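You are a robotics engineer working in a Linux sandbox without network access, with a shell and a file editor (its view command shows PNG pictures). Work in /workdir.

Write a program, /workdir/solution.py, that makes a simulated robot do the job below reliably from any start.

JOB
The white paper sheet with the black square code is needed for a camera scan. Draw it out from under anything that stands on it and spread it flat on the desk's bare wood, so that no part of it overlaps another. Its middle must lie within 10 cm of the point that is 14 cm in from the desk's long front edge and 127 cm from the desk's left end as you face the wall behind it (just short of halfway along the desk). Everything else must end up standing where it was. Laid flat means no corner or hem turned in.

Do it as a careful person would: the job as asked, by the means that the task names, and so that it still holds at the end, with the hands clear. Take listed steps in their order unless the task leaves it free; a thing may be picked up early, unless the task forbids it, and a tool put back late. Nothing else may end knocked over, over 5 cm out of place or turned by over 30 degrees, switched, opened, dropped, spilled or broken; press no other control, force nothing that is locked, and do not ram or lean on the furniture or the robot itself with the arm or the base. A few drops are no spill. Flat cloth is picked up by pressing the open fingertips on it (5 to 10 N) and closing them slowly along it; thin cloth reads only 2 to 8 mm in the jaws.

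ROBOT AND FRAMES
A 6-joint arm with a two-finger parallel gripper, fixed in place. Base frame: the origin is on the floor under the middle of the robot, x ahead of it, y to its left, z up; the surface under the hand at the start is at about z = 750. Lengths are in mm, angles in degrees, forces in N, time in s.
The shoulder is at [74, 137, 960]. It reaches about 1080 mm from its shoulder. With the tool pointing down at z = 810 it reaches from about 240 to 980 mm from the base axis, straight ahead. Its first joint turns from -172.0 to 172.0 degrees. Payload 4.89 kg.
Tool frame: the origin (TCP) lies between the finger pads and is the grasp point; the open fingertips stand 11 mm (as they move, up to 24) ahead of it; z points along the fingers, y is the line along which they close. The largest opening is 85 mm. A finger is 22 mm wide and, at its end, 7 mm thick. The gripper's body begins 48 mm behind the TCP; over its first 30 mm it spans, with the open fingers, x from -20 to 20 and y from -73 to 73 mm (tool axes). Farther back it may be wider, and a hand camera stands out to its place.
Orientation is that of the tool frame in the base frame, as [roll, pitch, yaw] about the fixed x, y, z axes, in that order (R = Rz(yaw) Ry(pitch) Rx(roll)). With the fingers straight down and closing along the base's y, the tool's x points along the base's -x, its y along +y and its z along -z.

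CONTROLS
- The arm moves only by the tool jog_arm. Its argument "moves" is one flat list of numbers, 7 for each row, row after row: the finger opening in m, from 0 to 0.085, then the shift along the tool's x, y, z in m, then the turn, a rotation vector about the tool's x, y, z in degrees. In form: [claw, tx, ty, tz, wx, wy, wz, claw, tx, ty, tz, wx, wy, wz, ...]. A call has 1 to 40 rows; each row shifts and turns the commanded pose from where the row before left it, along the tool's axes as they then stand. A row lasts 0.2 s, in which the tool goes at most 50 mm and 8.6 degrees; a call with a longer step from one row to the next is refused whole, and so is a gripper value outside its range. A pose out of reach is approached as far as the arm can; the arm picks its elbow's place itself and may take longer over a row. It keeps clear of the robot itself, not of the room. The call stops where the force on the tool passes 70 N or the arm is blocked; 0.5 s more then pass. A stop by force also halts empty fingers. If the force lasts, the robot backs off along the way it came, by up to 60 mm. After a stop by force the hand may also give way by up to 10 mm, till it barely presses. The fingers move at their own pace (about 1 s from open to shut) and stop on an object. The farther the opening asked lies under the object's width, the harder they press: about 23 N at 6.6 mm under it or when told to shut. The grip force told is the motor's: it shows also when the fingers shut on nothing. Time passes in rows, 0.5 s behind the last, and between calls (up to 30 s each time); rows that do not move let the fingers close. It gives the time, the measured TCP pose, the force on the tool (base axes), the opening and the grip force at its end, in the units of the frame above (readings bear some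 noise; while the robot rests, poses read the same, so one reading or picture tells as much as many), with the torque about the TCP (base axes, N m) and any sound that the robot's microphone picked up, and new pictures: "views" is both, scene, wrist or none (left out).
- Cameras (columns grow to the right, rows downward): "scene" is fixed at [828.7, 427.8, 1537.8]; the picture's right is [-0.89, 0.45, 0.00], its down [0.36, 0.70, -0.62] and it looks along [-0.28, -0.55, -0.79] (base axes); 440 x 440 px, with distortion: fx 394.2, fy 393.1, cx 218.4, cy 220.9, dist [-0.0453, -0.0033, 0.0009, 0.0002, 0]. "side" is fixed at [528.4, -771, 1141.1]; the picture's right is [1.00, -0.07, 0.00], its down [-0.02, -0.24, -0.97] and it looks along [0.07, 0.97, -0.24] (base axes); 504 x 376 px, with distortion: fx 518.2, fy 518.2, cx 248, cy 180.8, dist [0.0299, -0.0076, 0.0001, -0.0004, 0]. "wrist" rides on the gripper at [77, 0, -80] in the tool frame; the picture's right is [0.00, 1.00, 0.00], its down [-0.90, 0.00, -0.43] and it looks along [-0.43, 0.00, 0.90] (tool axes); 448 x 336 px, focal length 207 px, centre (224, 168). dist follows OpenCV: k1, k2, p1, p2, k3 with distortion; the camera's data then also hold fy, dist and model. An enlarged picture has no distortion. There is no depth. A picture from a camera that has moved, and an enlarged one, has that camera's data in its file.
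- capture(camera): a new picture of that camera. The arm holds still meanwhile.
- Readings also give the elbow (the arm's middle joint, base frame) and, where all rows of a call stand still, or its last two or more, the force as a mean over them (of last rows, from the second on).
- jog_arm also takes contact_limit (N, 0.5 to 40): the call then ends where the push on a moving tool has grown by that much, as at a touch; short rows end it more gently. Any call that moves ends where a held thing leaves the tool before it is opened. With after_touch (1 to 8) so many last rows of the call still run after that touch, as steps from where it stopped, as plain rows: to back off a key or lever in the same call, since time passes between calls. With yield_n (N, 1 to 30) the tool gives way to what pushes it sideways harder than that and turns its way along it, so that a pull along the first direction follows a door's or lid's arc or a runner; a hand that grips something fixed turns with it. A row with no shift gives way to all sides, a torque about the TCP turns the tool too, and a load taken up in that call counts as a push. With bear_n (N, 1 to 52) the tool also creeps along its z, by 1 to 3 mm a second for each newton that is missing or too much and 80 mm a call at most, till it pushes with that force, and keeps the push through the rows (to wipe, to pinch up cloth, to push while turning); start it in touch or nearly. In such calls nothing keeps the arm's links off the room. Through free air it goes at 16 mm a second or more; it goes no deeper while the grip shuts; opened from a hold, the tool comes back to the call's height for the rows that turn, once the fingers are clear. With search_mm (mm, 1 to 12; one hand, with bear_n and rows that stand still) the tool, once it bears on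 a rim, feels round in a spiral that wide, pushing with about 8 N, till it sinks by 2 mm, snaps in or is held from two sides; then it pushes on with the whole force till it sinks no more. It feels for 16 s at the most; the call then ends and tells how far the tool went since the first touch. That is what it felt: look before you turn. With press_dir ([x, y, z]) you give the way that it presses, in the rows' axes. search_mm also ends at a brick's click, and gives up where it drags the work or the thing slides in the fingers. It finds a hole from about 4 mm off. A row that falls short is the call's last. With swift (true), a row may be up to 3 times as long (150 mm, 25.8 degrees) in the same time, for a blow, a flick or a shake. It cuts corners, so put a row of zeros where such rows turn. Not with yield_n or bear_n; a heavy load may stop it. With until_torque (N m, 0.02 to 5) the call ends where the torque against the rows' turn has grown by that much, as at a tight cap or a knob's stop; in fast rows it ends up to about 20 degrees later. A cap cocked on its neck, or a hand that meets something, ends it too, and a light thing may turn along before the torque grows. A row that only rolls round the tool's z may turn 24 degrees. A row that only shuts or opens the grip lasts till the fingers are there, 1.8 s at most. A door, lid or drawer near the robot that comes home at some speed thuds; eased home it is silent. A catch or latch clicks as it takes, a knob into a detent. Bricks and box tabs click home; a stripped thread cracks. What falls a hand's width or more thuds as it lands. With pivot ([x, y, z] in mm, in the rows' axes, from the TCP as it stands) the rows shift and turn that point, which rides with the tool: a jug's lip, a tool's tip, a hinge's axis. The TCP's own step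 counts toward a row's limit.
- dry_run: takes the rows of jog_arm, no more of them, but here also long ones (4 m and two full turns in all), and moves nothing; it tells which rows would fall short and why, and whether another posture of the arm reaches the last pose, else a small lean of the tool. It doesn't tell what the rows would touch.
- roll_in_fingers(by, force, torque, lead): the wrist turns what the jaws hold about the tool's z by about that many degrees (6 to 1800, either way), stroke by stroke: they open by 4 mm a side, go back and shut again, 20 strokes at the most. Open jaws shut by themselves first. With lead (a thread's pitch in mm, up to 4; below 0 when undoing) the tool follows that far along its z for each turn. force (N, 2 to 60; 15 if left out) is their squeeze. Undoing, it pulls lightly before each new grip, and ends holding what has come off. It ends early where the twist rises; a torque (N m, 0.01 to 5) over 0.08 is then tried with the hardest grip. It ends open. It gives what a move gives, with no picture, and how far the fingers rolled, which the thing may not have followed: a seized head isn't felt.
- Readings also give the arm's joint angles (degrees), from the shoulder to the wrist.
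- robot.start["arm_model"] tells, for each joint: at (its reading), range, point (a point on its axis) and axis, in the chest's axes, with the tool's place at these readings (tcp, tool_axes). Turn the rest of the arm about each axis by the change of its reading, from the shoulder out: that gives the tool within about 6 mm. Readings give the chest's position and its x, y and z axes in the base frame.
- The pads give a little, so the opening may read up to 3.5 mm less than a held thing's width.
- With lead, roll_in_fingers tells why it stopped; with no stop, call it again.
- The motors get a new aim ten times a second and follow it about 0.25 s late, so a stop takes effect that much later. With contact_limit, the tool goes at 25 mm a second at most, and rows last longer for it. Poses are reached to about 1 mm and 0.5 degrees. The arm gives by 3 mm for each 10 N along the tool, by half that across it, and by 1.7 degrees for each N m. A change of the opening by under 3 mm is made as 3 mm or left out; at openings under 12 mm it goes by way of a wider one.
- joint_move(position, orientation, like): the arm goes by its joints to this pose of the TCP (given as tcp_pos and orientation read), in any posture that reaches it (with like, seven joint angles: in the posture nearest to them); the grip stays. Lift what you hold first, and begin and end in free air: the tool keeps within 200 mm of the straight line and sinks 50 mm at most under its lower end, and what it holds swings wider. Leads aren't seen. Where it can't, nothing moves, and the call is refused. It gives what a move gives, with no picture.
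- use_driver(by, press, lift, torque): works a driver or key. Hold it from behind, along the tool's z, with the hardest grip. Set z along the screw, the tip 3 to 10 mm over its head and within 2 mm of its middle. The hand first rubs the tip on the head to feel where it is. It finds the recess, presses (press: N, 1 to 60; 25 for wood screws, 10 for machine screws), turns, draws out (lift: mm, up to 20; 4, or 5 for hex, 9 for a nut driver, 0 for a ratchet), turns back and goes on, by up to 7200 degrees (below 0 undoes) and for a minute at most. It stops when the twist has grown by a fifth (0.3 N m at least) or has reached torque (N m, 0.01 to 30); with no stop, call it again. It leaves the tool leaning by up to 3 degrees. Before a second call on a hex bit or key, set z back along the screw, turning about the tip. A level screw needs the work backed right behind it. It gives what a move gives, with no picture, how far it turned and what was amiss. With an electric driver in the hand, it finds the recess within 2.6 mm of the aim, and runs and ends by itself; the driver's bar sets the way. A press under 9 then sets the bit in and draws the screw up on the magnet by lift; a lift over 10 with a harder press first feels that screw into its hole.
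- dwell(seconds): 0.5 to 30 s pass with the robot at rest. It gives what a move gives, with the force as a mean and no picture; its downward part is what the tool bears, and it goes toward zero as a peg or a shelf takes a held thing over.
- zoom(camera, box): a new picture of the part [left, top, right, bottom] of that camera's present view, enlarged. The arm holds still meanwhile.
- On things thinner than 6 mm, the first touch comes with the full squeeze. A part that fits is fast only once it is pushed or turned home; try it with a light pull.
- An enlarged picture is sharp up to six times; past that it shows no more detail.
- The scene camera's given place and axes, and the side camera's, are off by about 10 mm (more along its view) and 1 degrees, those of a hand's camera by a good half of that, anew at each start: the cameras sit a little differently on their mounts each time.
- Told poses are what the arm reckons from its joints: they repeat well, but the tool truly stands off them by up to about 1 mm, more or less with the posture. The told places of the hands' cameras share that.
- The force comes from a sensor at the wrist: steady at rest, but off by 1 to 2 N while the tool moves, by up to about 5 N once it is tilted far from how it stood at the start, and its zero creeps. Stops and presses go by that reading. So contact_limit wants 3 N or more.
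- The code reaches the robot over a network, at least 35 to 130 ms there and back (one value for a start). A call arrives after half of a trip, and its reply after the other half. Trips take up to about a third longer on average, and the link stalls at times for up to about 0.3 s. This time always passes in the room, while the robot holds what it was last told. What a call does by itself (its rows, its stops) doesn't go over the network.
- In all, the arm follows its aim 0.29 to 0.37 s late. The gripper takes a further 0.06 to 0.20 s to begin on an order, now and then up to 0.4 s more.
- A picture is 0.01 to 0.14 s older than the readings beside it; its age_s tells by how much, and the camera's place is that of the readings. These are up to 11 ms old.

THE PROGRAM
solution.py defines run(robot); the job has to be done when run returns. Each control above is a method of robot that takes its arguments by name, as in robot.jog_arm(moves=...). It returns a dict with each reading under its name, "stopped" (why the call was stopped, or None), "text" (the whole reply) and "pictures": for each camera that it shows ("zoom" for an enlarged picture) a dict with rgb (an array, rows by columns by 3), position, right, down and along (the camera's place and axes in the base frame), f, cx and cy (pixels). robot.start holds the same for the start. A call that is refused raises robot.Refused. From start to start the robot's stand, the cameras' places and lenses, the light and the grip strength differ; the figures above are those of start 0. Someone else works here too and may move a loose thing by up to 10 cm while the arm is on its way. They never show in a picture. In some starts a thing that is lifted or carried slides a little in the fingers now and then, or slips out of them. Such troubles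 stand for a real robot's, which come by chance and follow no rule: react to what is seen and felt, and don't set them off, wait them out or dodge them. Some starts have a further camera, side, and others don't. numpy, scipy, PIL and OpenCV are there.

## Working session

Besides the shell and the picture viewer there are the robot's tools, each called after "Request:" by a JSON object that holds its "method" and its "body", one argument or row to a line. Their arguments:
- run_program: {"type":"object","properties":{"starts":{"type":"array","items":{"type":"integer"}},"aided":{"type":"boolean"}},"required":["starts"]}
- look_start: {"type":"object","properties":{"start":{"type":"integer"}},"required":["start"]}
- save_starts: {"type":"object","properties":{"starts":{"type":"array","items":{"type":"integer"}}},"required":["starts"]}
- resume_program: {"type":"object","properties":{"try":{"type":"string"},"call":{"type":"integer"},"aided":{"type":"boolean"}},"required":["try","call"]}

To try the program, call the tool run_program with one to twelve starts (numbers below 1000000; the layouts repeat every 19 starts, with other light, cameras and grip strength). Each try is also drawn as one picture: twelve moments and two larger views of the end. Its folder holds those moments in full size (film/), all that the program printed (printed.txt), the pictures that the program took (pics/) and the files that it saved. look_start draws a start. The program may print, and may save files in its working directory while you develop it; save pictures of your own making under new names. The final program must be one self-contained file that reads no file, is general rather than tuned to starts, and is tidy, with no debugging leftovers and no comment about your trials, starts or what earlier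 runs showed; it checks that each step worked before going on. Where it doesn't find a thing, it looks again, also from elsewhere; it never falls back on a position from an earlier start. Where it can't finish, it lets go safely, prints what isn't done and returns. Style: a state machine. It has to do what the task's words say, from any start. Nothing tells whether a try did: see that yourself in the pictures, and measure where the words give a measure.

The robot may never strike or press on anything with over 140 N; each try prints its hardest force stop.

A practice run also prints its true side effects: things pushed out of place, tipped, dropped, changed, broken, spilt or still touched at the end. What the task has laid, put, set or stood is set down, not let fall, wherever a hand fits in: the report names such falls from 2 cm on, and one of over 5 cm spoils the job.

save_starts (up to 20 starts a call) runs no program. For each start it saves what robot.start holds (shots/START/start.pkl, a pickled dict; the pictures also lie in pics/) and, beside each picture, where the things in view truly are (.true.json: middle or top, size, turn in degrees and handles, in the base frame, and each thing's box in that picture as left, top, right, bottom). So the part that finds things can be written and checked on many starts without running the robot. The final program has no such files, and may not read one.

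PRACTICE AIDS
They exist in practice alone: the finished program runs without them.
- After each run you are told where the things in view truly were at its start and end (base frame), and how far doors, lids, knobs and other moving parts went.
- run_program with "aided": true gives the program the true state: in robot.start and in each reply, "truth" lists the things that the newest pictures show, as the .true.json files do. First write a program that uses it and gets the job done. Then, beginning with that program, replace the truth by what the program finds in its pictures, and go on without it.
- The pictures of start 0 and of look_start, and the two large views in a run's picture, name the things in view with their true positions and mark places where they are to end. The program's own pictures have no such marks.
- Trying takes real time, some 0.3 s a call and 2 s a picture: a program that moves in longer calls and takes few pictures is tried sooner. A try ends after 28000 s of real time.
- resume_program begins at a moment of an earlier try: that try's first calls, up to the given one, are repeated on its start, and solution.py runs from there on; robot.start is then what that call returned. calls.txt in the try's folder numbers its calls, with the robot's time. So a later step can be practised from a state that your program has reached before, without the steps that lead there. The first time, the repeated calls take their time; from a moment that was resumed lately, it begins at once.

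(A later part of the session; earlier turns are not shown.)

```bash
cd /workdir; cat mk.py tail.py sm.sh tw.sh rv.sh lg.sh show.py dev.py; python mk.py dev trace; wc -l solution.py
```

```text
"""mk.py final | dev [stop=STATE] [trace] [resume=RUN:CALL]"""
import sys,glob,pickle,base64
src=''.join(open(f).read() for f in sorted(glob.glob('/workdir/src/*.py')))
if sys.argv[1]=='dev':
    t=open('/workdir/tail.py').read()
    for a in sys.argv[2:]:
        if a.startswith('stop='): t=t.replace('_STOP = None','_STOP = %r'%a[5:])
        if a=='trace': t=t.replace('_TRACE = False','_TRACE = True')
        if a.startswith('resume='):
            r,n=a[7:].split(':'); d=pickle.load(open('/workdir/runs/%s/j%03d.pkl'%(r,int(n)),'rb'))
            t=t.replace('_RESUME = None','_RESUME = %r'%base64.b64encode(pickle.dumps((int(n),d,None))).decode())
    src+=t
open('/workdir/solution.py','w').write(src); compile(src,'s','exec'); print(len(src.splitlines()),'lines; longest',max(map(len,src.split('# =====')[0].splitlines())))


# ======================= development wrapper (not part of the final program)
import pickle as _pk, base64 as _b64, traceback as _tb, time as _time
_RESUME = None
_STOP = None
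_NAMES = ('marker sheet', 'video receiver', 'phone', 'black jumper wire', 'red jumper wire', 'usb stick')
def _log(*a):
    with open('log.txt', 'a') as f: print(*a, file=f)
def _tr(r):
    out = []
    for t in r.get('truth', []) or []:
        if t['name'] == 'marker sheet':
            c = np.array(t['own_corners'])[:, :2]; e = c[0] - c[1] + c[3] - c[2]
            out.append('sheet(%.0f,%.0f,%.1f top%.0f c0=%.0f%s)' % (*c.mean(0), np.degrees(np.arctan2(e[1], e[0])) - 90, t['top_z'], t['own_corners'][0][2], '' if t.get('lies_open') == 1 else ' open%s' % t.get('lies_open')))
        elif t['name'] in _NAMES:
            out.append('%s(%.0f,%.0f,%.0f%s)' % (t['name'][:5], *t['centre'], '' if t.get('yaw') is None else ' y%.0f t%s' % (t['yaw'] + 90, t.get('tilt'))))
    return ' '.join(out)
class _Proxy:
    def __init__(s, robot, n=0):
        s._r = robot; s.start = robot.start; s.Refused = robot.Refused; s.n = n; s.aided = bool(robot.start.get('truth'))
    def __getattr__(s, name):
        def call(**k):
            if name == 'jog_arm' and s.aided and _TRACE and ('bear_n' in k or 'contact_limit' in k): k['views'] = 'wrist'
            r = getattr(s._r, name)(**k); s.n += 1
            if name in ('zoom', 'capture'):
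                pic = dict(next(iter(r['pictures'].values()))); pic['truth'] = r.get('truth', [])
                _pk.dump(pic, open('v%03d.pkl' % s.n, 'wb')); _log('%3d %s' % (s.n, name), _tr(r))
            else:
                _log('%3d %.1f %s' % (s.n, r['time'], name[:3]), r['tcp_pos'], r['orientation'], 'F', r['contact_force'], 'op', r['opening'], r['finger_force'],
                     {a: b for a, b in k.items() if a in ('bear_n', 'contact_limit')} or '', (r['stopped'] or '')[:70], r.get('sound') or '', _tr(r) if 'views' in k else '')
            return r
        return call
_TRACE = False
_KEYS = 'z wood_z yaw wood mat_edge goal park tows check_again'.split()
_watch = Hold.watch
def _watched(self):
    ok = _watch(self); _log('    held', ok, self.stance(), 'seat', self.seat, round(float(self.slant), 1)); return ok
Hold.watch = _watched
_search = Panel.search
def _searched(self, *a):
    s = _search(self, *a)
    if self is RECEIVER: _log('    stance', s)
    return s
Panel.search = _searched
def _dump(job):
    key = lambda t: t.name
    return dict({k: getattr(job, k) for k in _KEYS}, state=job.state.name, mount=job.hand.mount, flipped=job.hand.flipped, claw=job.hand.claw,
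                visits={k.name: v for k, v in job.visits.items()}, wires=[(w.course, w.red) for w in job.wires],
                home={key(t): p for t, p in job.home.items()}, seen={key(t): p for t, p in job.seen.items()})
def run(robot):
    np.set_printoptions(precision=1, suppress=True, linewidth=200)
    if _RESUME:
        n, d, lens = _pk.loads(_b64.b64decode(_RESUME))
        proxy = _Proxy(robot, n); proxy.start = robot.jog_arm(moves=[d['claw'] / 1000, 0, 0, 0, 0, 0, 0], views='wrist'); proxy.n += 1
        proxy.aided = bool(proxy.start.get('truth'))
        job = Job(proxy)
        for k in _KEYS: setattr(job, k, d[k])
        job.state = State[d['state']]; job.hand.mount = d['mount']; job.hand.flipped = d['flipped']; job.hand.claw = d['claw']
        job.visits = Counter({State[k]: v for k, v in d['visits'].items()}); job.wires = [Wire(*w) for w in d['wires']]
        things = {t.name: t for t in [SHEET, PHONE, RECEIVER] + job.wires}
        job.home = {things[k]: v for k, v in d['home'].items()}; job.seen = {things[k]: v for k, v in d['seen'].items()}
    else:
        proxy = _Proxy(robot); job = Job(proxy)
    step = job.step
    def logged():
        before = job.state
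        _pk.dump(_dump(job), open('j%03d.pkl' % proxy.n, 'wb'))
        _log('=== call', proxy.n, before.name)
        if _STOP == before.name: job.state = State.END; return
        step()
        _log('    ->', job.state.name, {t.name: p.round(1).tolist() for t, p in job.seen.items()})
        if before is State.NOTE_PLACES: _log('    mount', job.hand.mount, 'z', job.z, 'yaw', job.yaw, 'mat', job.mat_edge, 'goal', job.goal, 'park', job.park)
    job.step = logged
    job.run()
#!/bin/bash
# sm.sh run : one line a state visit, with the last truth seen in it
python - "$@" <<'P'
import sys,re
for run in sys.argv[1:]:
    print('##',run); last={}; cur=None; t=0
    def flush():
        if cur: print('%-26s'%cur, 't=%d'%t, ' '.join(v for k,v in last.items() if k in ch))
    ch=set()
    for l in open(f'/workdir/runs/{run}/log.txt'):
        if l.startswith('==='):
            flush(); cur=' '.join(l.split()[2:]); ch=set()
        m=re.match(r'\s*\d+ ([\d.]+) (jog|dwe|joi)',l)
        if m: t=float(m.group(1))
        for m in re.finditer(r'(sheet|video|phone|black|red j|usb s)\([^)]*\)',l):
            if last.get(m.group(1))!=m.group(0): ch.add(m.group(1))
            last[m.group(1)]=m.group(0)
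    flush(); print(open(f'/workdir/runs/{run}/printed.txt').read()[-900:])
P
#!/bin/bash
python - "$@" <<'P'
import sys,re
for run in sys.argv[1:]:
    print('##',run); on=False; row=[]
    for l in open(f'/workdir/runs/{run}/log.txt'):
        if l.startswith('==='): on='DRAW' in l; continue
        if on and ('bear_n' in l or 'zoom' in l):
            m=re.match(r'\s*(\d+) \S+ jog \[(.*?)\] \[.*?\] F \[(.*?)\]',l); s=re.search(r'sheet\((.*?)\)',l)
            if m:
                p=[float(x) for x in m.group(2).split(',')]; f=[float(x) for x in m.group(3).split(',')]
                print(m.group(1),'%.0f,%.0f F%.0f,%.0f,%.0f'%(p[0],p[1],*f),s and s.group(1))
            elif s: print('   see',s.group(1))
P
#!/bin/bash
# rv.sh run : receiver pushes
python - "$@" <<'P'
import sys,re
for run in sys.argv[1:]:
    print('##',run); on=False
    for l in open(f'/workdir/runs/{run}/log.txt'):
        if l.startswith('==='): on='RECEIVER' in l or 'FREE' in l; continue
        if on and ('contact_limit' in l or 'bear_n' in l):
            m=re.match(r'\s*(\d+) \S+ jog (\[.*?\]) \[.*?\] F (\[.*?\])',l); v=re.search(r'video\(.*?\)',l); s=re.search(r'sheet\((.*?) top',l)
            print(m.group(1),m.group(2).replace(' ',''),m.group(3).replace(' ',''),v and v.group(0)[5:],s and s.group(1),'STOP' if 'stopped' in l else '')
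P
#!/bin/bash
# lg.sh run from to keep(regex of things to keep: p=phone s=sheet w=wires v=video)
f=runs/$1/log.txt; k=$4
e='s/usb s([^)]*)//; s/stopped in row \([0-9]*\): the force on the tool changed by as much as was aske*/STOP\1/; s/{.contact_limit.: /{c/; s/{.bear_n.: /{b/; s/np.float64(\([0-9.]\{3\}\)[0-9]*)/\1/; s/, /,/g; s/  */ /g'
[[ $k == *s* ]] || e="s/sheet([^)]*)//; $e"
[[ $k == *w* ]] || e="s/black([^)]*)//; s/red j([^)]*)//; $e"
[[ $k == *v* ]] || e="s/video([^)]*)//; $e"
[[ $k == *p* ]] || e="s/phone([^)]*)//; $e"
awk -v a=$2 -v b=$3 '{ if ($1=="===") n=$3; else if ($1 ~ /^[0-9]+$/) n=$1; if (n>=a && n<=b) print }' $f | sed -e "$e" | { [[ $k == *a* ]] && cat || grep -v -- '->'; } | cut -c1-260
"""show.py out cols scale run:n ..."""
import sys,pickle,numpy as np,cv2
from PIL import Image
out,cols,sc=sys.argv[1],int(sys.argv[2]),float(sys.argv[3]); ims=[]
for a in sys.argv[4:]:
    r,ns=a.split(':')
    for n in ns.split(','):
        p=pickle.load(open(f'/workdir/runs/{r}/v{int(n):03d}.pkl','rb')); im=cv2.resize(np.array(p['rgb']),None,fx=sc,fy=sc,interpolation=cv2.INTER_CUBIC)
        cv2.putText(im,f'{r[-7:]}:{n}',(5,15),0,0.5,(255,255,0),1); ims.append(im)
h=max(i.shape[0] for i in ims); w=max(i.shape[1] for i in ims); rows=(len(ims)+cols-1)//cols
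o=np.zeros((rows*h,cols*w,3),np.uint8)
for k,i in enumerate(ims): o[k//cols*h:k//cols*h+i.shape[0],k%cols*w:k%cols*w+i.shape[1]]=i
Image.fromarray(o).save(out); print(o.shape)
import glob,pickle,time,sys
DEBUG=False
exec(''.join(open(f).read() for f in sorted(glob.glob('/workdir/src/*.py'))))
def P(run,n): return pickle.load(open(f'/workdir/runs/{run}/{n}.pkl','rb'))
def T(p,name):
    for t in p['truth']:
        if t['name']==name: return t
def sheet_truth(p):
    c=np.array(T(p,'marker sheet')['own_corners'])[:,:2]; d=c[3]-c[0]+c[2]-c[1]; e=c[0]-c[1]+c[3]-c[2]
    return np.r_[c.mean(0), np.degrees(np.arctan2(e[1],e[0]))-90]
S19=[0,1,2,3,4,6,9,11,12,13,15,18]
np.set_printoptions(precision=1,suppress=True,linewidth=200)
1279 lines; longest 120
1279 solution.py
```

Request:
{"method": "run_program", "body": {
  "starts": [0,2,4,5,7,8],
  "aided": true
}}

```text
start 0: the program ran to its end; ended at 653 s after 383 calls; force stops 0; side effects: none; picture: runs/039_start0/film.png
truly, at the start (base frame, mm): marker sheet middle [917.0, 63.0, 753.0], its own corners [[877.0, 240.0, 753.0], [763.0, -34.0, 753.0], [957.0, -115.0, 753.0], [1071.0, 159.0, 754.0]], 100% lying open; desk front strip top [600.0, -320.0, 750.0], turned -90.0 degrees; lock nut middle [857.0, -106.0, 877.0], turned -90.0 degrees; aisle side propeller middle [851.0, -90.0, 870.0], turned -90.0 degrees; aisle side small motor middle [857.0, -106.0, 857.0], turned to 0.0 degrees (shut 0.0, open 360.0); propeller nut middle [659.0, 397.0, 907.0], turned -90.0 degrees; aisle side heavy motor middle [659.0, 397.0, 860.0], turned to -0.0 degrees (shut 0.0, open 360.0); phone middle [930.0, 24.0, 828.0], turned -93.0 degrees; inner whip aerial middle [962.0, 131.0, 875.0], turned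 to -0.0 degrees (shut 0.0, open 75.0); outer whip aerial middle [961.0, 207.0, 877.0], turned to -0.0 degrees (shut 0.0, open 75.0); video receiver middle [938.0, 172.0, 793.0], turned -89.0 degrees; usb stick middle [844.0, 294.0, 758.0], turned -4.0 degrees; phone stand middle [965.0, 22.0, 784.0], turned to 44.0 degrees (shut 0.0, open 44.0); propeller nut middle [1035.0, 64.0, 911.0], turned -90.0 degrees; inner heavy motor middle [1035.0, 64.0, 864.0], turned to -0.0 degrees (shut 0.0, open 360.0); cream flight battery middle [984.0, -91.0, 881.0], turned -90.0 degrees
truly, at the end (base frame, mm): marker sheet middle [611.0, -27.0, 751.0], its own corners [[505.0, 120.0, 752.0], [506.0, -175.0, 750.0], [716.0, -175.0, 750.0], [715.0, 122.0, 750.0]], 100% lying open; lock nut middle [865.0, -96.0, 877.0], turned -94.0 degrees; aisle side propeller middle [860.0, -79.0, 870.0], turned -94.0 degrees; aisle side small motor middle [865.0, -96.0, 857.0], turned to 0.0 degrees (shut 0.0, open 360.0); phone middle [921.0, 31.0, 829.0], turned -94.0 degrees; inner whip aerial middle [964.0, 112.0, 874.0], turned to -0.5 degrees (shut 0.0, open 75.0); receiver power button middle [941.0, 91.0, 825.0], slid to -0.0 (shut 0.0, open 1.0); receiver search button middle [937.0, 91.0, 811.0], slid to -0.0 (shut 0.0, open 1.0); receiver band button middle [933.0, 91.0, 798.0], slid to -0.0 (shut 0.0, open 1.0); outer whip aerial middle [962.0, 188.0, 877.0], turned to -0.5 degrees (shut 0.0, open 75.0); receiver channel button middle [929.0, 91.0, 784.0], slid to -0.0 (shut 0.0, open 1.0); receiver record button middle [925.0, 91.0, 770.0], slid to -0.0 (shut 0.0, open 1.0); propeller nut middle [1034.0, 64.0, 911.0], turned -90.0 degrees; phone stand middle [958.0, 29.0, 787.0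], turned to 43.5 degrees (shut 0.0, open 44.0); video receiver middle [940.0, 153.0, 793.0], turned -89.0 degrees; cream flight battery middle [993.0, -89.0, 881.0], turned -94.0 degrees
truly, parts that move: aisle side small motor turns from 0 (shut) to 360 (open) degrees: 0 at the start, 0 to 0 on the way, 0 at the end; aisle side heavy motor turns from 0 (shut) to 360 (open) degrees: -0 at the start, -0 to -0 on the way, 0 at the end; inner whip aerial turns from 0 (shut) to 75 (open) degrees: -0 at the start, -0.5 to -0 on the way, -0.5 at the end; outer whip aerial turns from 0 (shut) to 75 (open) degrees: -0 at the start, -0.5 to -0 on the way, -0.5 at the end; phone stand turns from 0 (shut) to 44 (open) degrees: 44 at the start, 43.5 to 44 on the way, 43.5 at the end; inner heavy motor turns from 0 (shut) to 360 (open) degrees: -0 at the start, -0 to -0 on the way, 0 at the end; battery strap turns from 0 (shut) to 150 (open) degrees: -0 at the start, -0 to -0 on the way, -0 at the end; outer small motor turns from 0 (shut) to 360 (open) degrees: -0 at the start, -0 to -0 on the way, 0 at the end
The phone has slipped or touched something; taking a new hold.
The phone has slipped or touched something; taking a new hold.
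Done: the sheet lies flat in its place and the other things are back where they were.

start 2: the program ran to its end; ended at 428 s after 259 calls; force stops 0; side effects: none; picture: runs/039_start2/film.png
truly, at the start (base frame, mm): marker sheet middle [917.0, 13.0, 753.0], its own corners [[877.0, 190.0, 753.0], [763.0, -84.0, 753.0], [957.0, -165.0, 753.0], [1071.0, 110.0, 754.0]], 100% lying open; desk front strip top [600.0, -370.0, 750.0], turned -90.0 degrees
truly, at the end (base frame, mm): marker sheet middle [616.0, -80.0, 751.0], its own corners [[508.0, 66.0, 750.0], [514.0, -230.0, 750.0], [724.0, -226.0, 750.0], [718.0, 71.0, 750.0]], 100% lying open; desk front strip top [600.0, -370.0, 750.0], turned -90.0 degrees; lock nut middle [856.0, -156.0, 877.0], turned -90.0 degrees; aisle side propeller middle [850.0, -140.0, 870.0], turned -90.0 degrees; aisle side small motor middle [856.0, -156.0, 857.0], turned to 0.0 degrees (shut 0.0, open 360.0); phone middle [935.0, -19.0, 828.0], turned -94.0 degrees; inner whip aerial middle [965.0, 83.0, 874.0], turned to -0.3 degrees (shut 0.0, open 75.0); receiver power button middle [943.0, 62.0, 825.0], slid to -0.0 (shut 0.0, open 1.0); receiver search button middle [939.0, 62.0, 811.0], slid to -0.0 (shut 0.0, open 1.0); receiver band button middle [935.0, 62.0, 798.0], slid to -0.0 (shut 0.0, open 1.0); receiver channel button middle [930.0, 62.0, 784.0], slid to -0.0 (shut 0.0, open 1.0); propeller nut middle [1034.0, 14.0, 911.0], turned -90.0 degrees; outer whip aerial middle [964.0, 159.0, 877.0], turned to -0.3 degrees (shut 0.0, open 75.0); receiver record button middle [926.0, 62.0, 770.0], slid to -0.0 (shut 0.0, open 1.0); cream flight battery middle [984.0, -140.0, 881.0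], turned -90.0 degrees; battery strap middle [1008.0, -183.0, 901.0], turned to -0.0 degrees (shut 0.0, open 150.0)
truly, parts that move: aisle side small motor turns from 0 (shut) to 360 (open) degrees: 0 at the start, 0 to 0 on the way, 0 at the end; battery strap turns from 0 (shut) to 150 (open) degrees: -0 at the start, -0 to -0 on the way, -0 at the end; outer small motor turns from 0 (shut) to 360 (open) degrees: -0 at the start, -0 to -0 on the way, -0 at the end; inner whip aerial turns from 0 (shut) to 75 (open) degrees: -0 at the start, -0.3 to -0 on the way, -0.3 at the end; receiver power button slides from 0 (shut) to 1 (open) mm: -0 at the start, -0 to -0 on the way, -0 at the end; receiver search button slides from 0 (shut) to 1 (open) mm: -0 at the start, -0 to -0 on the way, -0 at the end; receiver band button slides from 0 (shut) to 1 (open) mm: -0 at the start, -0 to -0 on the way, -0 at the end; receiver channel button slides from 0 (shut) to 1 (open) mm: -0 at the start, -0 to -0 on the way, -0 at the end
Done: the sheet lies flat in its place and the other things are back where they were.

start 4: the program ran to its end; ended at 521 s after 310 calls; force stops 0; side effects: none; picture: runs/039_start4/film.png
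truly, at the start (base frame, mm): marker sheet middle [917.0, -37.0, 753.0], its own corners [[877.0, 140.0, 753.0], [763.0, -134.0, 753.0], [957.0, -215.0, 753.0], [1071.0, 59.0, 754.0]], 100% lying open; desk front strip top [600.0, -420.0, 750.0], turned -90.0 degrees; propeller nut middle [659.0, 297.0, 907.0], turned -90.0 degrees; aisle side heavy motor middle [659.0, 297.0, 860.0], turned to -0.0 degrees (shut 0.0, open 360.0); lock nut middle [857.0, -206.0, 877.0], turned -90.0 degrees; aisle side propeller middle [851.0, -190.0, 870.0], turned -90.0 degrees; usb stick middle [844.0, 194.0, 758.0], turned -4.0 degrees; aisle side small motor middle [857.0, -206.0, 857.0], turned to 0.0 degrees (shut 0.0, open 360.0); inner whip aerial middle [962.0, 31.0, 875.0], turned to -0.0 degrees (shut 0.0, open 75.0); outer whip aerial middle [961.0, 107.0, 877.0], turned to -0.0 degrees (shut 0.0, open 75.0)
truly, at the end (base frame, mm): marker sheet middle [611.0, -124.0, 751.0], its own corners [[506.0, 23.0, 754.0], [507.0, -273.0, 750.0], [717.0, -272.0, 750.0], [716.0, 25.0, 750.0]], 100% lying open; desk front strip top [600.0, -420.0, 750.0], turned -90.0 degrees; lock nut middle [856.0, -206.0, 877.0], turned -90.0 degrees; aisle side propeller middle [850.0, -190.0, 870.0], turned -90.0 degrees; aisle side small motor middle [856.0, -206.0, 857.0], turned to 0.0 degrees (shut 0.0, open 360.0); phone middle [937.0, -68.0, 828.0], turned -93.0 degrees; inner whip aerial middle [961.0, 23.0, 874.0], turned to -0.3 degrees (shut 0.0, open 75.0); receiver power button middle [939.0, 3.0, 825.0], slid to -0.0 (shut 0.0, open 1.0); receiver search button middle [935.0, 3.0, 811.0], slid to -0.0 (shut 0.0, open 1.0); receiver band button middle [930.0, 3.0, 798.0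], slid to -0.0 (shut 0.0, open 1.0); receiver channel button middle [926.0, 3.0, 784.0], slid to -0.0 (shut 0.0, open 1.0); outer whip aerial middle [959.0, 100.0, 877.0], turned to -0.4 degrees (shut 0.0, open 75.0); receiver record button middle [922.0, 2.0, 770.0], slid to -0.0 (shut 0.0, open 1.0); propeller nut middle [1034.0, -36.0, 911.0], turned -90.0 degrees; video receiver middle [937.0, 65.0, 793.0], turned -89.0 degrees; cream flight battery middle [984.0, -191.0, 881.0], turned -90.0 degrees
truly, parts that move: aisle side heavy motor turns from 0 (shut) to 360 (open) degrees: -0 at the start, -0 to -0 on the way, 0 at the end; aisle side small motor turns from 0 (shut) to 360 (open) degrees: 0 at the start, 0 to 0 on the way, 0 at the end; inner whip aerial turns from 0 (shut) to 75 (open) degrees: -0 at the start, -0.4 to -0 on the way, -0.3 at the end; outer whip aerial turns from 0 (shut) to 75 (open) degrees: -0 at the start, -0.4 to -0 on the way, -0.4 at the end; battery strap turns from 0 (shut) to 150 (open) degrees: -0 at the start, -0 to -0 on the way, -0 at the end; phone stand turns from 0 (shut) to 44 (open) degrees: 44 at the start, 43.7 to 44 on the way, 43.7 at the end; receiver power button slides from 0 (shut) to 1 (open) mm: -0 at the start, -0 to -0 on the way, -0 at the end; receiver search button slides from 0 (shut) to 1 (open) mm: -0 at the start, -0 to -0 on the way, -0 at the end
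Done: the sheet lies flat in its place and the other things are back where they were.

start 5: the program ran to its end; ended at 611 s after 376 calls; force stops 0; side effects: none; picture: runs/039_start5/film.png
truly, at the start (base frame, mm): marker sheet middle [917.0, 13.0, 753.0], its own corners [[877.0, 190.0, 753.0], [763.0, -84.0, 753.0], [957.0, -165.0, 753.0], [1071.0, 109.0, 754.0]], 100% lying open; desk front strip top [600.0, -370.0, 750.0], turned -90.0 degrees
truly, at the end (base frame, mm): marker sheet middle [613.0, -83.0, 751.0], its own corners [[506.0, 64.0, 751.0], [510.0, -232.0, 750.0], [720.0, -230.0, 750.0], [716.0, 67.0, 750.0]], 100% lying open; desk front strip top [600.0, -370.0, 750.0], turned -90.0 degrees; lock nut middle [859.0, -153.0, 877.0], turned -91.0 degrees; aisle side propeller middle [853.0, -137.0, 870.0], turned -91.0 degrees; aisle side small motor middle [859.0, -153.0, 857.0], turned to 0.0 degrees (shut 0.0, open 360.0); phone middle [911.0, -15.0, 828.0], turned -96.0 degrees; inner whip aerial middle [963.0, 72.0, 874.0], turned to -0.3 degrees (shut 0.0, open 75.0); receiver power button middle [941.0, 51.0, 825.0], slid to -0.0 (shut 0.0, open 1.0); receiver search button middle [937.0, 51.0, 811.0], slid to -0.0 (shut 0.0, open 1.0); receiver band button middle [932.0, 51.0, 798.0], slid to -0.0 (shut 0.0, open 1.0); receiver channel button middle [928.0, 51.0, 784.0], slid to -0.0 (shut 0.0, open 1.0); outer whip aerial middle [963.0, 148.0, 877.0], turned to -0.4 degrees (shut 0.0, open 75.0); phone stand middle [947.0, -18.0, 785.0], turned to 43.9 degrees (shut 0.0, open 44.0); receiver record button middle [924.0, 51.0, 770.0], slid to -0.0 (shut 0.0, open 1.0); propeller nut middle [1034.0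, 14.0, 911.0], turned -90.0 degrees; video receiver middle [939.0, 113.0, 793.0], turned -89.0 degrees
truly, parts that move: aisle side small motor turns from 0 (shut) to 360 (open) degrees: 0 at the start, 0 to 0 on the way, 0 at the end; battery strap turns from 0 (shut) to 150 (open) degrees: -0 at the start, -0 to -0 on the way, -0 at the end; phone stand turns from 0 (shut) to 44 (open) degrees: 44 at the start, 43.8 to 44 on the way, 43.9 at the end; inner whip aerial turns from 0 (shut) to 75 (open) degrees: -0 at the start, -0.3 to -0 on the way, -0.3 at the end; outer small motor turns from 0 (shut) to 360 (open) degrees: -0 at the start, -0 to -0 on the way, 0 at the end; receiver power button slides from 0 (shut) to 1 (open) mm: -0 at the start, -0 to -0 on the way, -0 at the end; receiver search button slides from 0 (shut) to 1 (open) mm: -0 at the start, -0 to -0 on the way, -0 at the end; receiver band button slides from 0 (shut) to 1 (open) mm: -0 at the start, -0 to -0 on the way, -0 at the end
The phone has slipped or touched something; taking a new hold.
The phone has slipped or touched something; taking a new hold.
The phone has slipped or touched something; taking a new hold.
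Done: the sheet lies flat in its place and the other things are back where they were.

start 7: the program ran to its end; ended at 493 s after 299 calls; force stops 0; side effects: none; picture: runs/039_start7/film.png
truly, at the start (base frame, mm): marker sheet middle [917.0, -37.0, 753.0], its own corners [[877.0, 140.0, 753.0], [763.0, -134.0, 753.0], [957.0, -215.0, 753.0], [1071.0, 59.0, 754.0]], 100% lying open; desk front strip top [600.0, -420.0, 750.0], turned -90.0 degrees; propeller nut middle [659.0, 297.0, 907.0], turned -90.0 degrees; aisle side heavy motor middle [659.0, 297.0, 860.0], turned to -0.0 degrees (shut 0.0, open 360.0); usb stick middle [844.0, 194.0, 758.0], turned -4.0 degrees; outer whip aerial middle [961.0, 107.0, 877.0], turned to -0.0 degrees (shut 0.0, open 75.0)
truly, at the end (base frame, mm): marker sheet middle [608.0, -131.0, 752.0], its own corners [[500.0, 13.0, 761.0], [507.0, -282.0, 750.0], [717.0, -276.0, 750.0], [708.0, 21.0, 750.0]], 100% lying open; desk front strip top [600.0, -420.0, 750.0], turned -90.0 degrees; lock nut middle [858.0, -204.0, 877.0], turned -91.0 degrees; aisle side propeller middle [853.0, -188.0, 870.0], turned -91.0 degrees; aisle side small motor middle [858.0, -204.0, 857.0], turned to -0.0 degrees (shut 0.0, open 360.0); phone middle [910.0, -67.0, 829.0], turned -94.0 degrees; inner whip aerial middle [963.0, 19.0, 874.0], turned to -0.4 degrees (shut 0.0, open 75.0); receiver power button middle [941.0, -2.0, 825.0], slid to -0.0 (shut 0.0, open 1.0); receiver search button middle [937.0, -2.0, 811.0], slid to -0.0 (shut 0.0, open 1.0); receiver band button middle [932.0, -2.0, 798.0], slid to -0.0 (shut 0.0, open 1.0); receiver channel button middle [928.0, -2.0, 784.0], slid to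 -0.0 (shut 0.0, open 1.0); outer whip aerial middle [962.0, 96.0, 877.0], turned to -0.4 degrees (shut 0.0, open 75.0); phone stand middle [946.0, -70.0, 786.0], turned to 43.6 degrees (shut 0.0, open 44.0); receiver record button middle [924.0, -2.0, 770.0], slid to -0.0 (shut 0.0, open 1.0); propeller nut middle [1034.0, -36.0, 911.0], turned -90.0 degrees; video receiver middle [939.0, 60.0, 793.0], turned -89.0 degrees
truly, parts that move: aisle side heavy motor turns from 0 (shut) to 360 (open) degrees: -0 at the start, -0 to -0 on the way, -0 at the end; outer whip aerial turns from 0 (shut) to 75 (open) degrees: -0 at the start, -0.4 to -0 on the way, -0.4 at the end; aisle side small motor turns from 0 (shut) to 360 (open) degrees: 0 at the start, 0 to 0 on the way, -0 at the end; battery strap turns from 0 (shut) to 150 (open) degrees: -0 at the start, -0 to -0 on the way, -0 at the end; outer small motor turns from 0 (shut) to 360 (open) degrees: -0 at the start, -0 to -0 on the way, 0 at the end; phone stand turns from 0 (shut) to 44 (open) degrees: 44 at the start, 43.6 to 44 on the way, 43.6 at the end; inner whip aerial turns from 0 (shut) to 75 (open) degrees: -0 at the start, -0.4 to -0 on the way, -0.4 at the end; receiver power button slides from 0 (shut) to 1 (open) mm: -0 at the start, -0 to -0 on the way, -0 at the end
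Setback in opening the receiver's stand as it was: the receiver is not in sight.
Setback in opening the receiver's stand as it was: the receiver is not in sight.
Setback in opening the receiver's stand as it was: the receiver is not in sight.
Setback in opening the receiver's stand as it was: the receiver is not in sight.
Setback in opening the receiver's stand as it was: the receiver is not in sight.
Setback in laying the sheet flat in its place: the sheet does not lie open on bare wood.
The phone has slipped or touched something; taking a new hold.
Done: the sheet lies flat in its place and the other things are back where they were.

start 8: the program ran to its end; ended at 461 s after 284 calls; force stops 0; side effects: none; picture: runs/039_start8/film.png
truly, at the start (base frame, mm): marker sheet middle [917.0, 13.0, 753.0], its own corners [[877.0, 190.0, 753.0], [763.0, -84.0, 753.0], [957.0, -165.0, 753.0], [1071.0, 109.0, 754.0]], 100% lying open; desk front strip top [600.0, -370.0, 750.0], turned -90.0 degrees; propeller nut middle [659.0, 347.0, 907.0], turned -90.0 degrees; aisle side heavy motor middle [659.0, 347.0, 860.0], turned to -0.0 degrees (shut 0.0, open 360.0); usb stick middle [844.0, 244.0, 758.0], turned -4.0 degrees; outer whip aerial middle [961.0, 157.0, 877.0], turned to -0.0 degrees (shut 0.0, open 75.0); inner whip aerial middle [962.0, 81.0, 875.0], turned to -0.0 degrees (shut 0.0, open 75.0); video receiver middle [938.0, 122.0, 793.0], turned -89.0 degrees; phone middle [930.0, -26.0, 828.0], turned -93.0 degrees; aisle side propeller middle [851.0, -140.0, 870.0], turned -90.0 degrees; aisle side small motor middle [857.0, -156.0, 857.0], turned to 0.0 degrees (shut 0.0, open 360.0); phone stand middle [965.0, -28.0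, 784.0], turned to 44.0 degrees (shut 0.0, open 44.0); propeller nut middle [1035.0, 14.0, 911.0], turned -90.0 degrees; heavy drone middle [1020.0, 375.0, 952.0], turned -90.0 degrees
truly, at the end (base frame, mm): marker sheet middle [614.0, -78.0, 751.0], its own corners [[509.0, 71.0, 750.0], [509.0, -226.0, 750.0], [719.0, -226.0, 750.0], [719.0, 71.0, 751.0]], 100% lying open; desk front strip top [600.0, -370.0, 750.0], turned -90.0 degrees; lock nut middle [856.0, -156.0, 877.0], turned -90.0 degrees; aisle side propeller middle [850.0, -140.0, 870.0], turned -90.0 degrees; aisle side small motor middle [856.0, -156.0, 857.0], turned to 0.0 degrees (shut 0.0, open 360.0); phone middle [935.0, -18.0, 828.0], turned -93.0 degrees; inner whip aerial middle [962.0, 81.0, 874.0], turned to -0.4 degrees (shut 0.0, open 75.0); receiver power button middle [940.0, 61.0, 825.0], slid to -0.0 (shut 0.0, open 1.0); receiver search button middle [935.0, 61.0, 811.0], slid to -0.0 (shut 0.0, open 1.0); receiver band button middle [931.0, 61.0, 798.0], slid to -0.0 (shut 0.0, open 1.0); receiver channel button middle [927.0, 61.0, 784.0], slid to -0.0 (shut 0.0, open 1.0); outer whip aerial middle [961.0, 158.0, 877.0], turned to -0.4 degrees (shut 0.0, open 75.0); propeller nut middle [1034.0, 14.0, 911.0], turned -90.0 degrees; receiver record button middle [923.0, 61.0, 770.0], slid to -0.0 (shut 0.0, open 1.0); cream flight battery middle [984.0, -141.0, 881.0], turned -90.0 degrees; phone stand middle [971.0, -20.0, 785.0], turned to 43.8 degrees (shut 0.0, open 44.0)
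truly, parts that move: aisle side heavy motor turns from 0 (shut) to 360 (open) degrees: -0 at the start, -0 to -0 on the way, -0 at the end; outer whip aerial turns from 0 (shut) to 75 (open) degrees: -0 at the start, -0.4 to -0 on the way, -0.4 at the end; inner whip aerial turns from 0 (shut) to 75 (open) degrees: -0 at the start, -0.4 to -0 on the way, -0.4 at the end; aisle side small motor turns from 0 (shut) to 360 (open) degrees: 0 at the start, 0 to 0 on the way, 0 at the end; phone stand turns from 0 (shut) to 44 (open) degrees: 44 at the start, 43.6 to 44 on the way, 43.8 at the end; battery strap turns from 0 (shut) to 150 (open) degrees: -0 at the start, -0 to -0 on the way, -0 at the end; outer small motor turns from 0 (shut) to 360 (open) degrees: -0 at the start, -0 to -0 on the way, 0 at the end; receiver power button slides from 0 (shut) to 1 (open) mm: -0 at the start, -0 to -0 on the way, -0 at the end
Done: the sheet lies flat in its place and the other things are back where they were.
```

```bash
cd /workdir; ./sm.sh 039_start0 039_start7 | cut -c1-250
```

```text
## 039_start0
0 FIND_SHEET               t=1 sheet(917,62,-22.6 top754 c0=753)
2 CALIBRATE                t=23 phone(930,24,828 y-3 t77) video(938,172,793 y1 t73)
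15 MEASURE_DESK            t=31 
19 NOTE_PLACES             t=37 
25 PARK_PHONE              t=98 phone(700,-272,826 y-3 t81) black(1006,76,754) red j(1017,74,754) usb s(844,294,758 y86 t90)
60 PARK_PHONE              t=99 phone(706,-272,825 y-3 t77)
62 DRAW_SHEET              t=132 sheet(818,76,-15.0 top758 c0=753) video(826,187,793 y8 t73) black(909,101,754) red j(919,99,754) usb s(843,294,758 y86 t90)
78 DRAW_SHEET              t=147 sheet(781,72,-25.2 top758 c0=754) video(808,180,793 y-2 t73) black(874,80,754) red j(884,77,754)
87 DRAW_SHEET              t=148 sheet(780,72,-25.4 top761 c0=755)
89 FIND_WIRES              t=151 
91 RETURN_WIRES            t=214 black(1001,76,754) red j(1003,73,755)
122 RETURN_WIRES           t=217 
124 FREE_SHEET             t=245 sheet(845,70,-26.1 top768 c0=755) video(878,176,793 y0 t73)
138 FREE_SHEET             t=263 sheet(775,56,-34.0 top760 c0=754) video(822,156,793 y-8 t74)
149 FREE_SHEET             t=288 sheet(832,76,-38.5 top761 c0=755) video(892,165,793 y-3 t78) red j(1003,74,755)
163 FREE_SHEET             t=307 sheet(748,70,-42.4 top760 c0=754) video(813,155,793 y-6 t79)
174 FREE_SHEET             t=332 sheet(816,74,-37.4 top762 c0=755) video(884,164,793 y-2 t79)
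188 FREE_SHEET             t=351 sheet(738,69,-40.6 top760 c0=754) video(811,156,793 y-5 t79)
199 FREE_SHEET             t=375 sheet(802,71,-35.0 top762 c0=755) video(881,166,793 y-1 t80)
213 FREE_SHEET             t=394 sheet(727,68,-37.3 top759 c0=752) video(810,159,793 y-3 t80)
224 FREE_SHEET             t=418 sheet(764,58,-29.2 top760 c0=753) video(880,165,793 y-1 t80) red j(1003,74,754)
238 FREE_SHEET             t=437 sheet(692,58,-29.5 top759 c0=751) video(825,164,793 y-37 t80) red j(1003,74,755)
249 FREE_SHEET             t=441 sheet(692,58,-29.6 top759 c0=751)
253 RETURN_RECEIVER        t=470 sheet(765,85,-34.1 top761 c0=755) video(940,161,793 y2 t73)
267 RETURN_RECEIVER        t=472 
269 OPEN_STAND             t=473 
271 LAY_SHEET              t=475 
273 FREE_SHEET             t=495 sheet(675,81,-42.4 top760 c0=751) video(891,170,793 y-33 t73)
284 FREE_SHEET             t=499 sheet(674,81,-42.8 top759 c0=751)
288 RETURN_RECEIVER        t=524 sheet(680,81,-44.5 top759 c0=751) video(940,153,793 y1 t73) red j(1004,74,754)
299 RETURN_RECEIVER        t=526 
301 OPEN_STAND             t=527 
303 LAY_SHEET              t=551 sheet(611,-27,0.1 top760 c0=752) red j(1004,74,755)
313 LAY_SHEET              t=554 sheet(610,-27,0.2 top760 c0=752)
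317 RETURN_PHONE           t=613 phone(906,31,829 y-3 t81)
350 RETURN_PHONE           t=635 phone(921,32,829 y-3 t81) red j(1004,74,755)
369 RETURN_PHONE           t=636 phone(921,31,829 y-4 t81)
371 RETURN_RECEIVER        t=645 
375 OPEN_STAND             t=646 
377 LAY_SHEET              t=651 
381 RETURN_PHONE           t=653 
The phone has slipped or touched something; taking a new hold.
The phone has slipped or touched something; taking a new hold.
Done: the sheet lies flat in its place and the other things are back where they were.

## 039_start7
0 FIND_SHEET               t=1 sheet(917,-38,-22.6 top754 c0=753)
2 CALIBRATE                t=23 phone(930,-76,828 y-3 t77) video(938,72,793 y1 t73)
15 MEASURE_DESK            t=31 
19 NOTE_PLACES             t=37 
25 PARK_PHONE              t=98 phone(700,-376,826 y-2 t81) video(939,72,793 y1 t73) black(1006,-24,754) red j(1017,-26,754)
60 PARK_PHONE              t=99 phone(704,-376,825 y-1 t77)
62 DRAW_SHEET              t=132 sheet(824,-23,-13.2 top770 c0=757) video(828,88,793 y10 t73) black(914,5,754) red j(925,4,754) usb s(843,195,758 y86 t90)
78 DRAW_SHEET              t=147 sheet(782,-29,-24.5 top770 c0=768) video(807,80,793 y-1 t73) black(876,-19,754) red j(887,-21,754)
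87 DRAW_SHEET              t=149 sheet(781,-29,-24.7 top772 c0=766)
89 FIND_WIRES              t=154 red j(886,-22,754)
95 RETURN_WIRES            t=216 sheet(782,-29,-24.7 top772 c0=765) video(808,80,793 y-1 t73) black(1001,-24,754) red j(1003,-26,754)
126 RETURN_WIRES           t=218 black(1002,-24,754) red j(1004,-26,754)
128 FREE_SHEET             t=243 sheet(840,-31,-25.5 top769 c0=762) video(878,76,793 y0 t74)
142 FREE_SHEET             t=262 sheet(770,-45,-33.6 top770 c0=766) video(822,57,793 y-8 t74)
153 FREE_SHEET             t=286 sheet(825,-36,-31.0 top769 c0=760) video(891,65,793 y-2 t74)
167 FREE_SHEET             t=305 sheet(742,-42,-34.9 top767 c0=763) video(815,55,793 y-6 t74)
178 FREE_SHEET             t=329 sheet(769,-52,-26.6 top767 c0=760) video(885,63,793 y-2 t73)
192 FREE_SHEET             t=348 sheet(693,-53,-27.2 top769 c0=762) video(846,68,793 y-33 t73)
203 FREE_SHEET             t=352 sheet(693,-53,-27.0 top768 c0=761) video(845,68,793 y-33 t73)
207 RETURN_RECEIVER        t=378 video(939,60,793 y1 t73)
220 RETURN_RECEIVER        t=380 
222 OPEN_STAND             t=381 
224 OPEN_STAND             t=383 
226 OPEN_STAND             t=384 
228 OPEN_STAND             t=386 
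230 OPEN_STAND             t=387 
232 OPEN_STAND             t=389 
234 LAY_SHEET              t=411 sheet(608,-131,1.5 top769 c0=762)
244 LAY_SHEET              t=414 sheet(608,-131,1.5 top769 c0=761)
248 LAY_SHEET              t=417 
252 RETURN_PHONE           t=475 phone(908,-67,829 y-3 t81)
285 RETURN_PHONE           t=476 phone(910,-67,829 y-4 t80)
287 RETURN_RECEIVER        t=484 
291 OPEN_STAND             t=486 
293 LAY_SHEET              t=491 
297 RETURN_PHONE           t=493 
Setback in opening the receiver's stand as it was: the receiver is not in sight.
Setback in opening the receiver's stand as it was: the receiver is not in sight.
Setback in opening the receiver's stand as it was: the receiver is not in sight.
Setback in opening the receiver's stand as it was: the receiver is not in sight.
Setback in opening the receiver's stand as it was: the receiver is not in sight.
Setback in laying the sheet flat in its place: the sheet does not lie open on bare wood.
The phone has slipped or touched something; taking a new hold.
Done: the sheet lies flat in its place and the other things are back where they were.
```

```bash
cd /workdir; ./tw.sh 039_start7 039_start4 039_start8
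```

```text
## 039_start7
   see 917,-38,-22.6 top754 c0=753
71 892,80 F-4,0,19 917,-38,-22.6 top754 c0=753
72 878,82 F13,-2,22 904,-36,-21.9 top762 c0=756
73 850,87 F13,-3,21 877,-31,-21.1 top768 c0=756
74 828,91 F9,-2,22 870,-22,-14.0 top770 c0=756
75 803,91 F10,1,20 847,-22,-13.2 top770 c0=757
76 780,89 F10,2,23 824,-23,-13.2 top770 c0=757
   see 819,-23,-14.1 top772 c0=765
84 746,9 F-3,1,13 819,-24,-14.0 top769 c0=765
85 715,16 F5,-0,12 782,-29,-24.5 top770 c0=768
   see 781,-29,-24.7 top772 c0=766
## 039_start4
   see 917,-38,-22.6 top754 c0=753
71 890,83 F-5,0,21 917,-38,-22.6 top754 c0=753
72 874,85 F14,-3,20 904,-36,-21.6 top763 c0=755
73 848,90 F12,-3,22 880,-31,-21.7 top764 c0=753
74 825,93 F9,-2,21 864,-25,-18.2 top762 c0=753
75 800,93 F10,-0,22 840,-24,-17.5 top759 c0=754
76 775,92 F10,1,22 816,-25,-17.5 top758 c0=755
   see 814,-26,-17.5 top763 c0=757
84 735,12 F-4,1,12 814,-25,-17.5 top761 c0=756
85 706,16 F4,-1,13 781,-30,-24.5 top760 c0=756
   see 780,-30,-24.7 top762 c0=756
## 039_start8
   see 917,12,-22.6 top754 c0=753
71 892,132 F-3,-1,20 917,12,-22.6 top754 c0=753
72 878,132 F15,-4,24 907,13,-21.7 top763 c0=757
73 850,139 F13,-5,21 880,20,-21.9 top761 c0=754
74 829,141 F10,-2,21 870,26,-16.3 top756 c0=754
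75 804,142 F10,-1,22 844,26,-16.4 top754 c0=754
76 778,141 F11,-1,21 819,26,-16.6 top754 c0=754
   see 815,25,-17.2 top757 c0=754
84 741,59 F-4,0,14 816,26,-17.3 top755 c0=754
85 715,65 F5,0,11 784,21,-25.0 top754 c0=752
   see 784,21,-25.1 top756 c0=754
```

```bash
cd /workdir; python show.py /tmp/a.png 3 1.2 039_start7:88,222,224,247,251 039_start0:316 039_start4:$(ls runs/039_start4/v*.pkl | tail -2 | head -1 | grep -o '[0-9]*\.pkl' | cut -d. -f1) 2>&1 | tail -1; ls runs/039_start7/*.pkl | grep '/v' | xargs -n1 basename | tr '\n' ' '
```

```text
FileNotFoundError: [Errno 2] No such file or directory: '/workdir/runs/039_start7/v088.pkl'
v002.pkl v005.pkl v009.pkl v011.pkl v013.pkl v015.pkl v017.pkl v019.pkl v021.pkl v023.pkl v025.pkl v027.pkl v031.pkl v033.pkl v036.pkl v038.pkl v040.pkl v042.pkl v044.pkl v046.pkl v048.pkl v050.pkl v052.pkl v054.pkl v057.pkl v062.pkl v066.pkl v080.pkl v089.pkl v091.pkl v093.pkl v095.pkl v097.pkl v126.pkl v128.pkl v130.pkl v132.pkl v144.pkl v146.pkl v155.pkl v157.pkl v169.pkl v171.pkl v180.pkl v182.pkl v194.pkl v196.pkl v205.pkl v207.pkl v209.pkl v222.pkl v224.pkl v226.pkl v228.pkl v230.pkl v232.pkl v234.pkl v236.pkl v246.pkl v248.pkl v250.pkl v252.pkl v254.pkl v258.pkl v260.pkl v263.pkl v265.pkl v267.pkl v269.pkl v271.pkl v273.pkl v275.pkl v277.pkl v279.pkl v282.pkl v287.pkl v291.pkl v293.pkl v295.pkl v297.pkl v299.pkl 
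```

View /workdir/runs/039_start7/film.png

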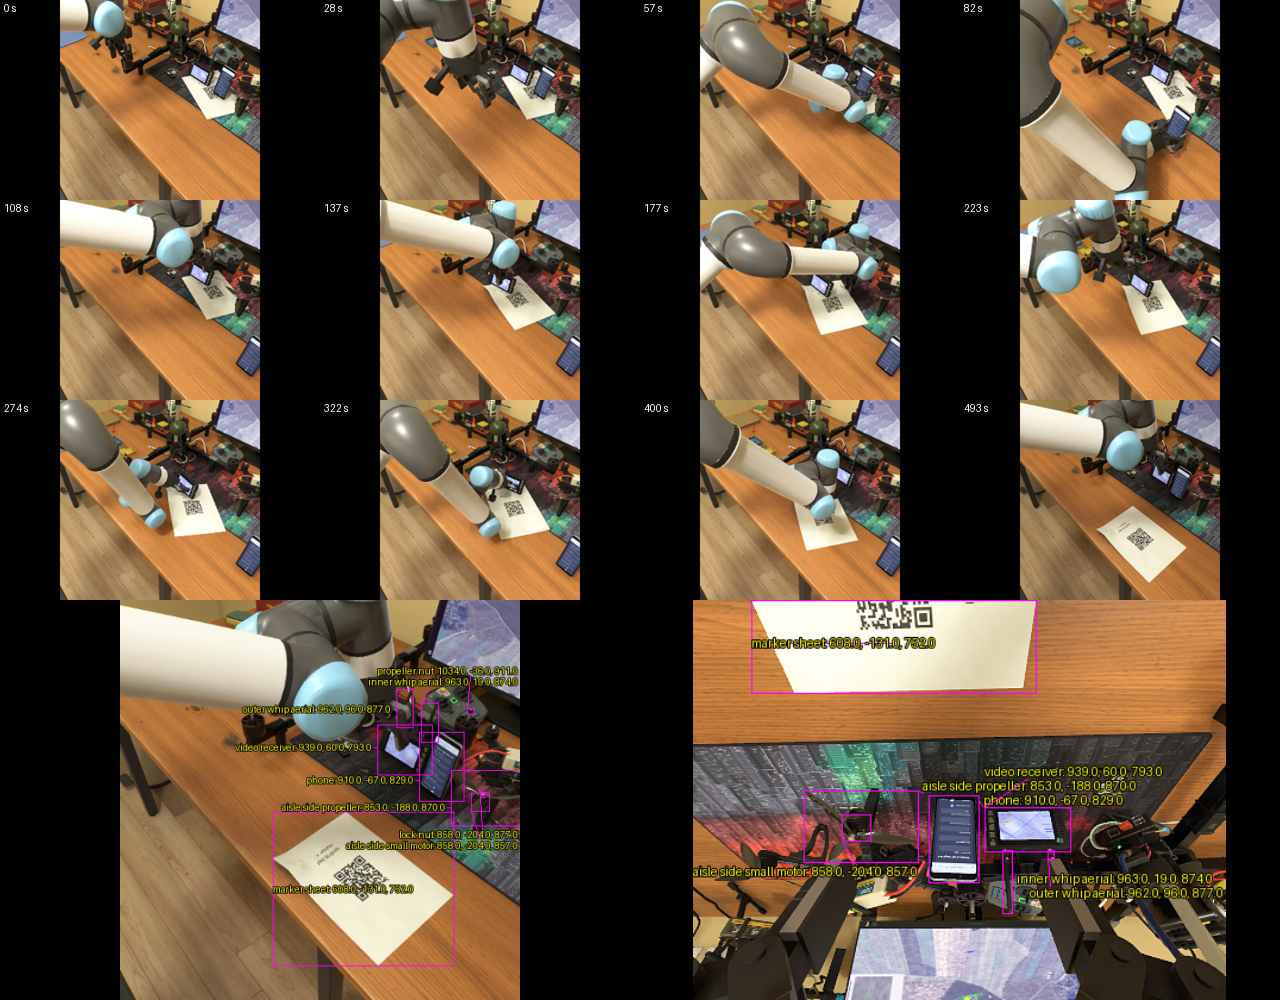

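```bash
cd /workdir; python show.py /tmp/a.png 3 1.1 039_start7:80,89,224,246,248,252; ls runs/039_start7/film
```

```text
(740, 1479, 3)
00_0s.png
01_28s.png
02_57s.png
03_82s.png
04_108s.png
05_137s.png
06_177s.png
07_223s.png
08_274s.png
09_322s.png
10_400s.png
11_493s.png
```

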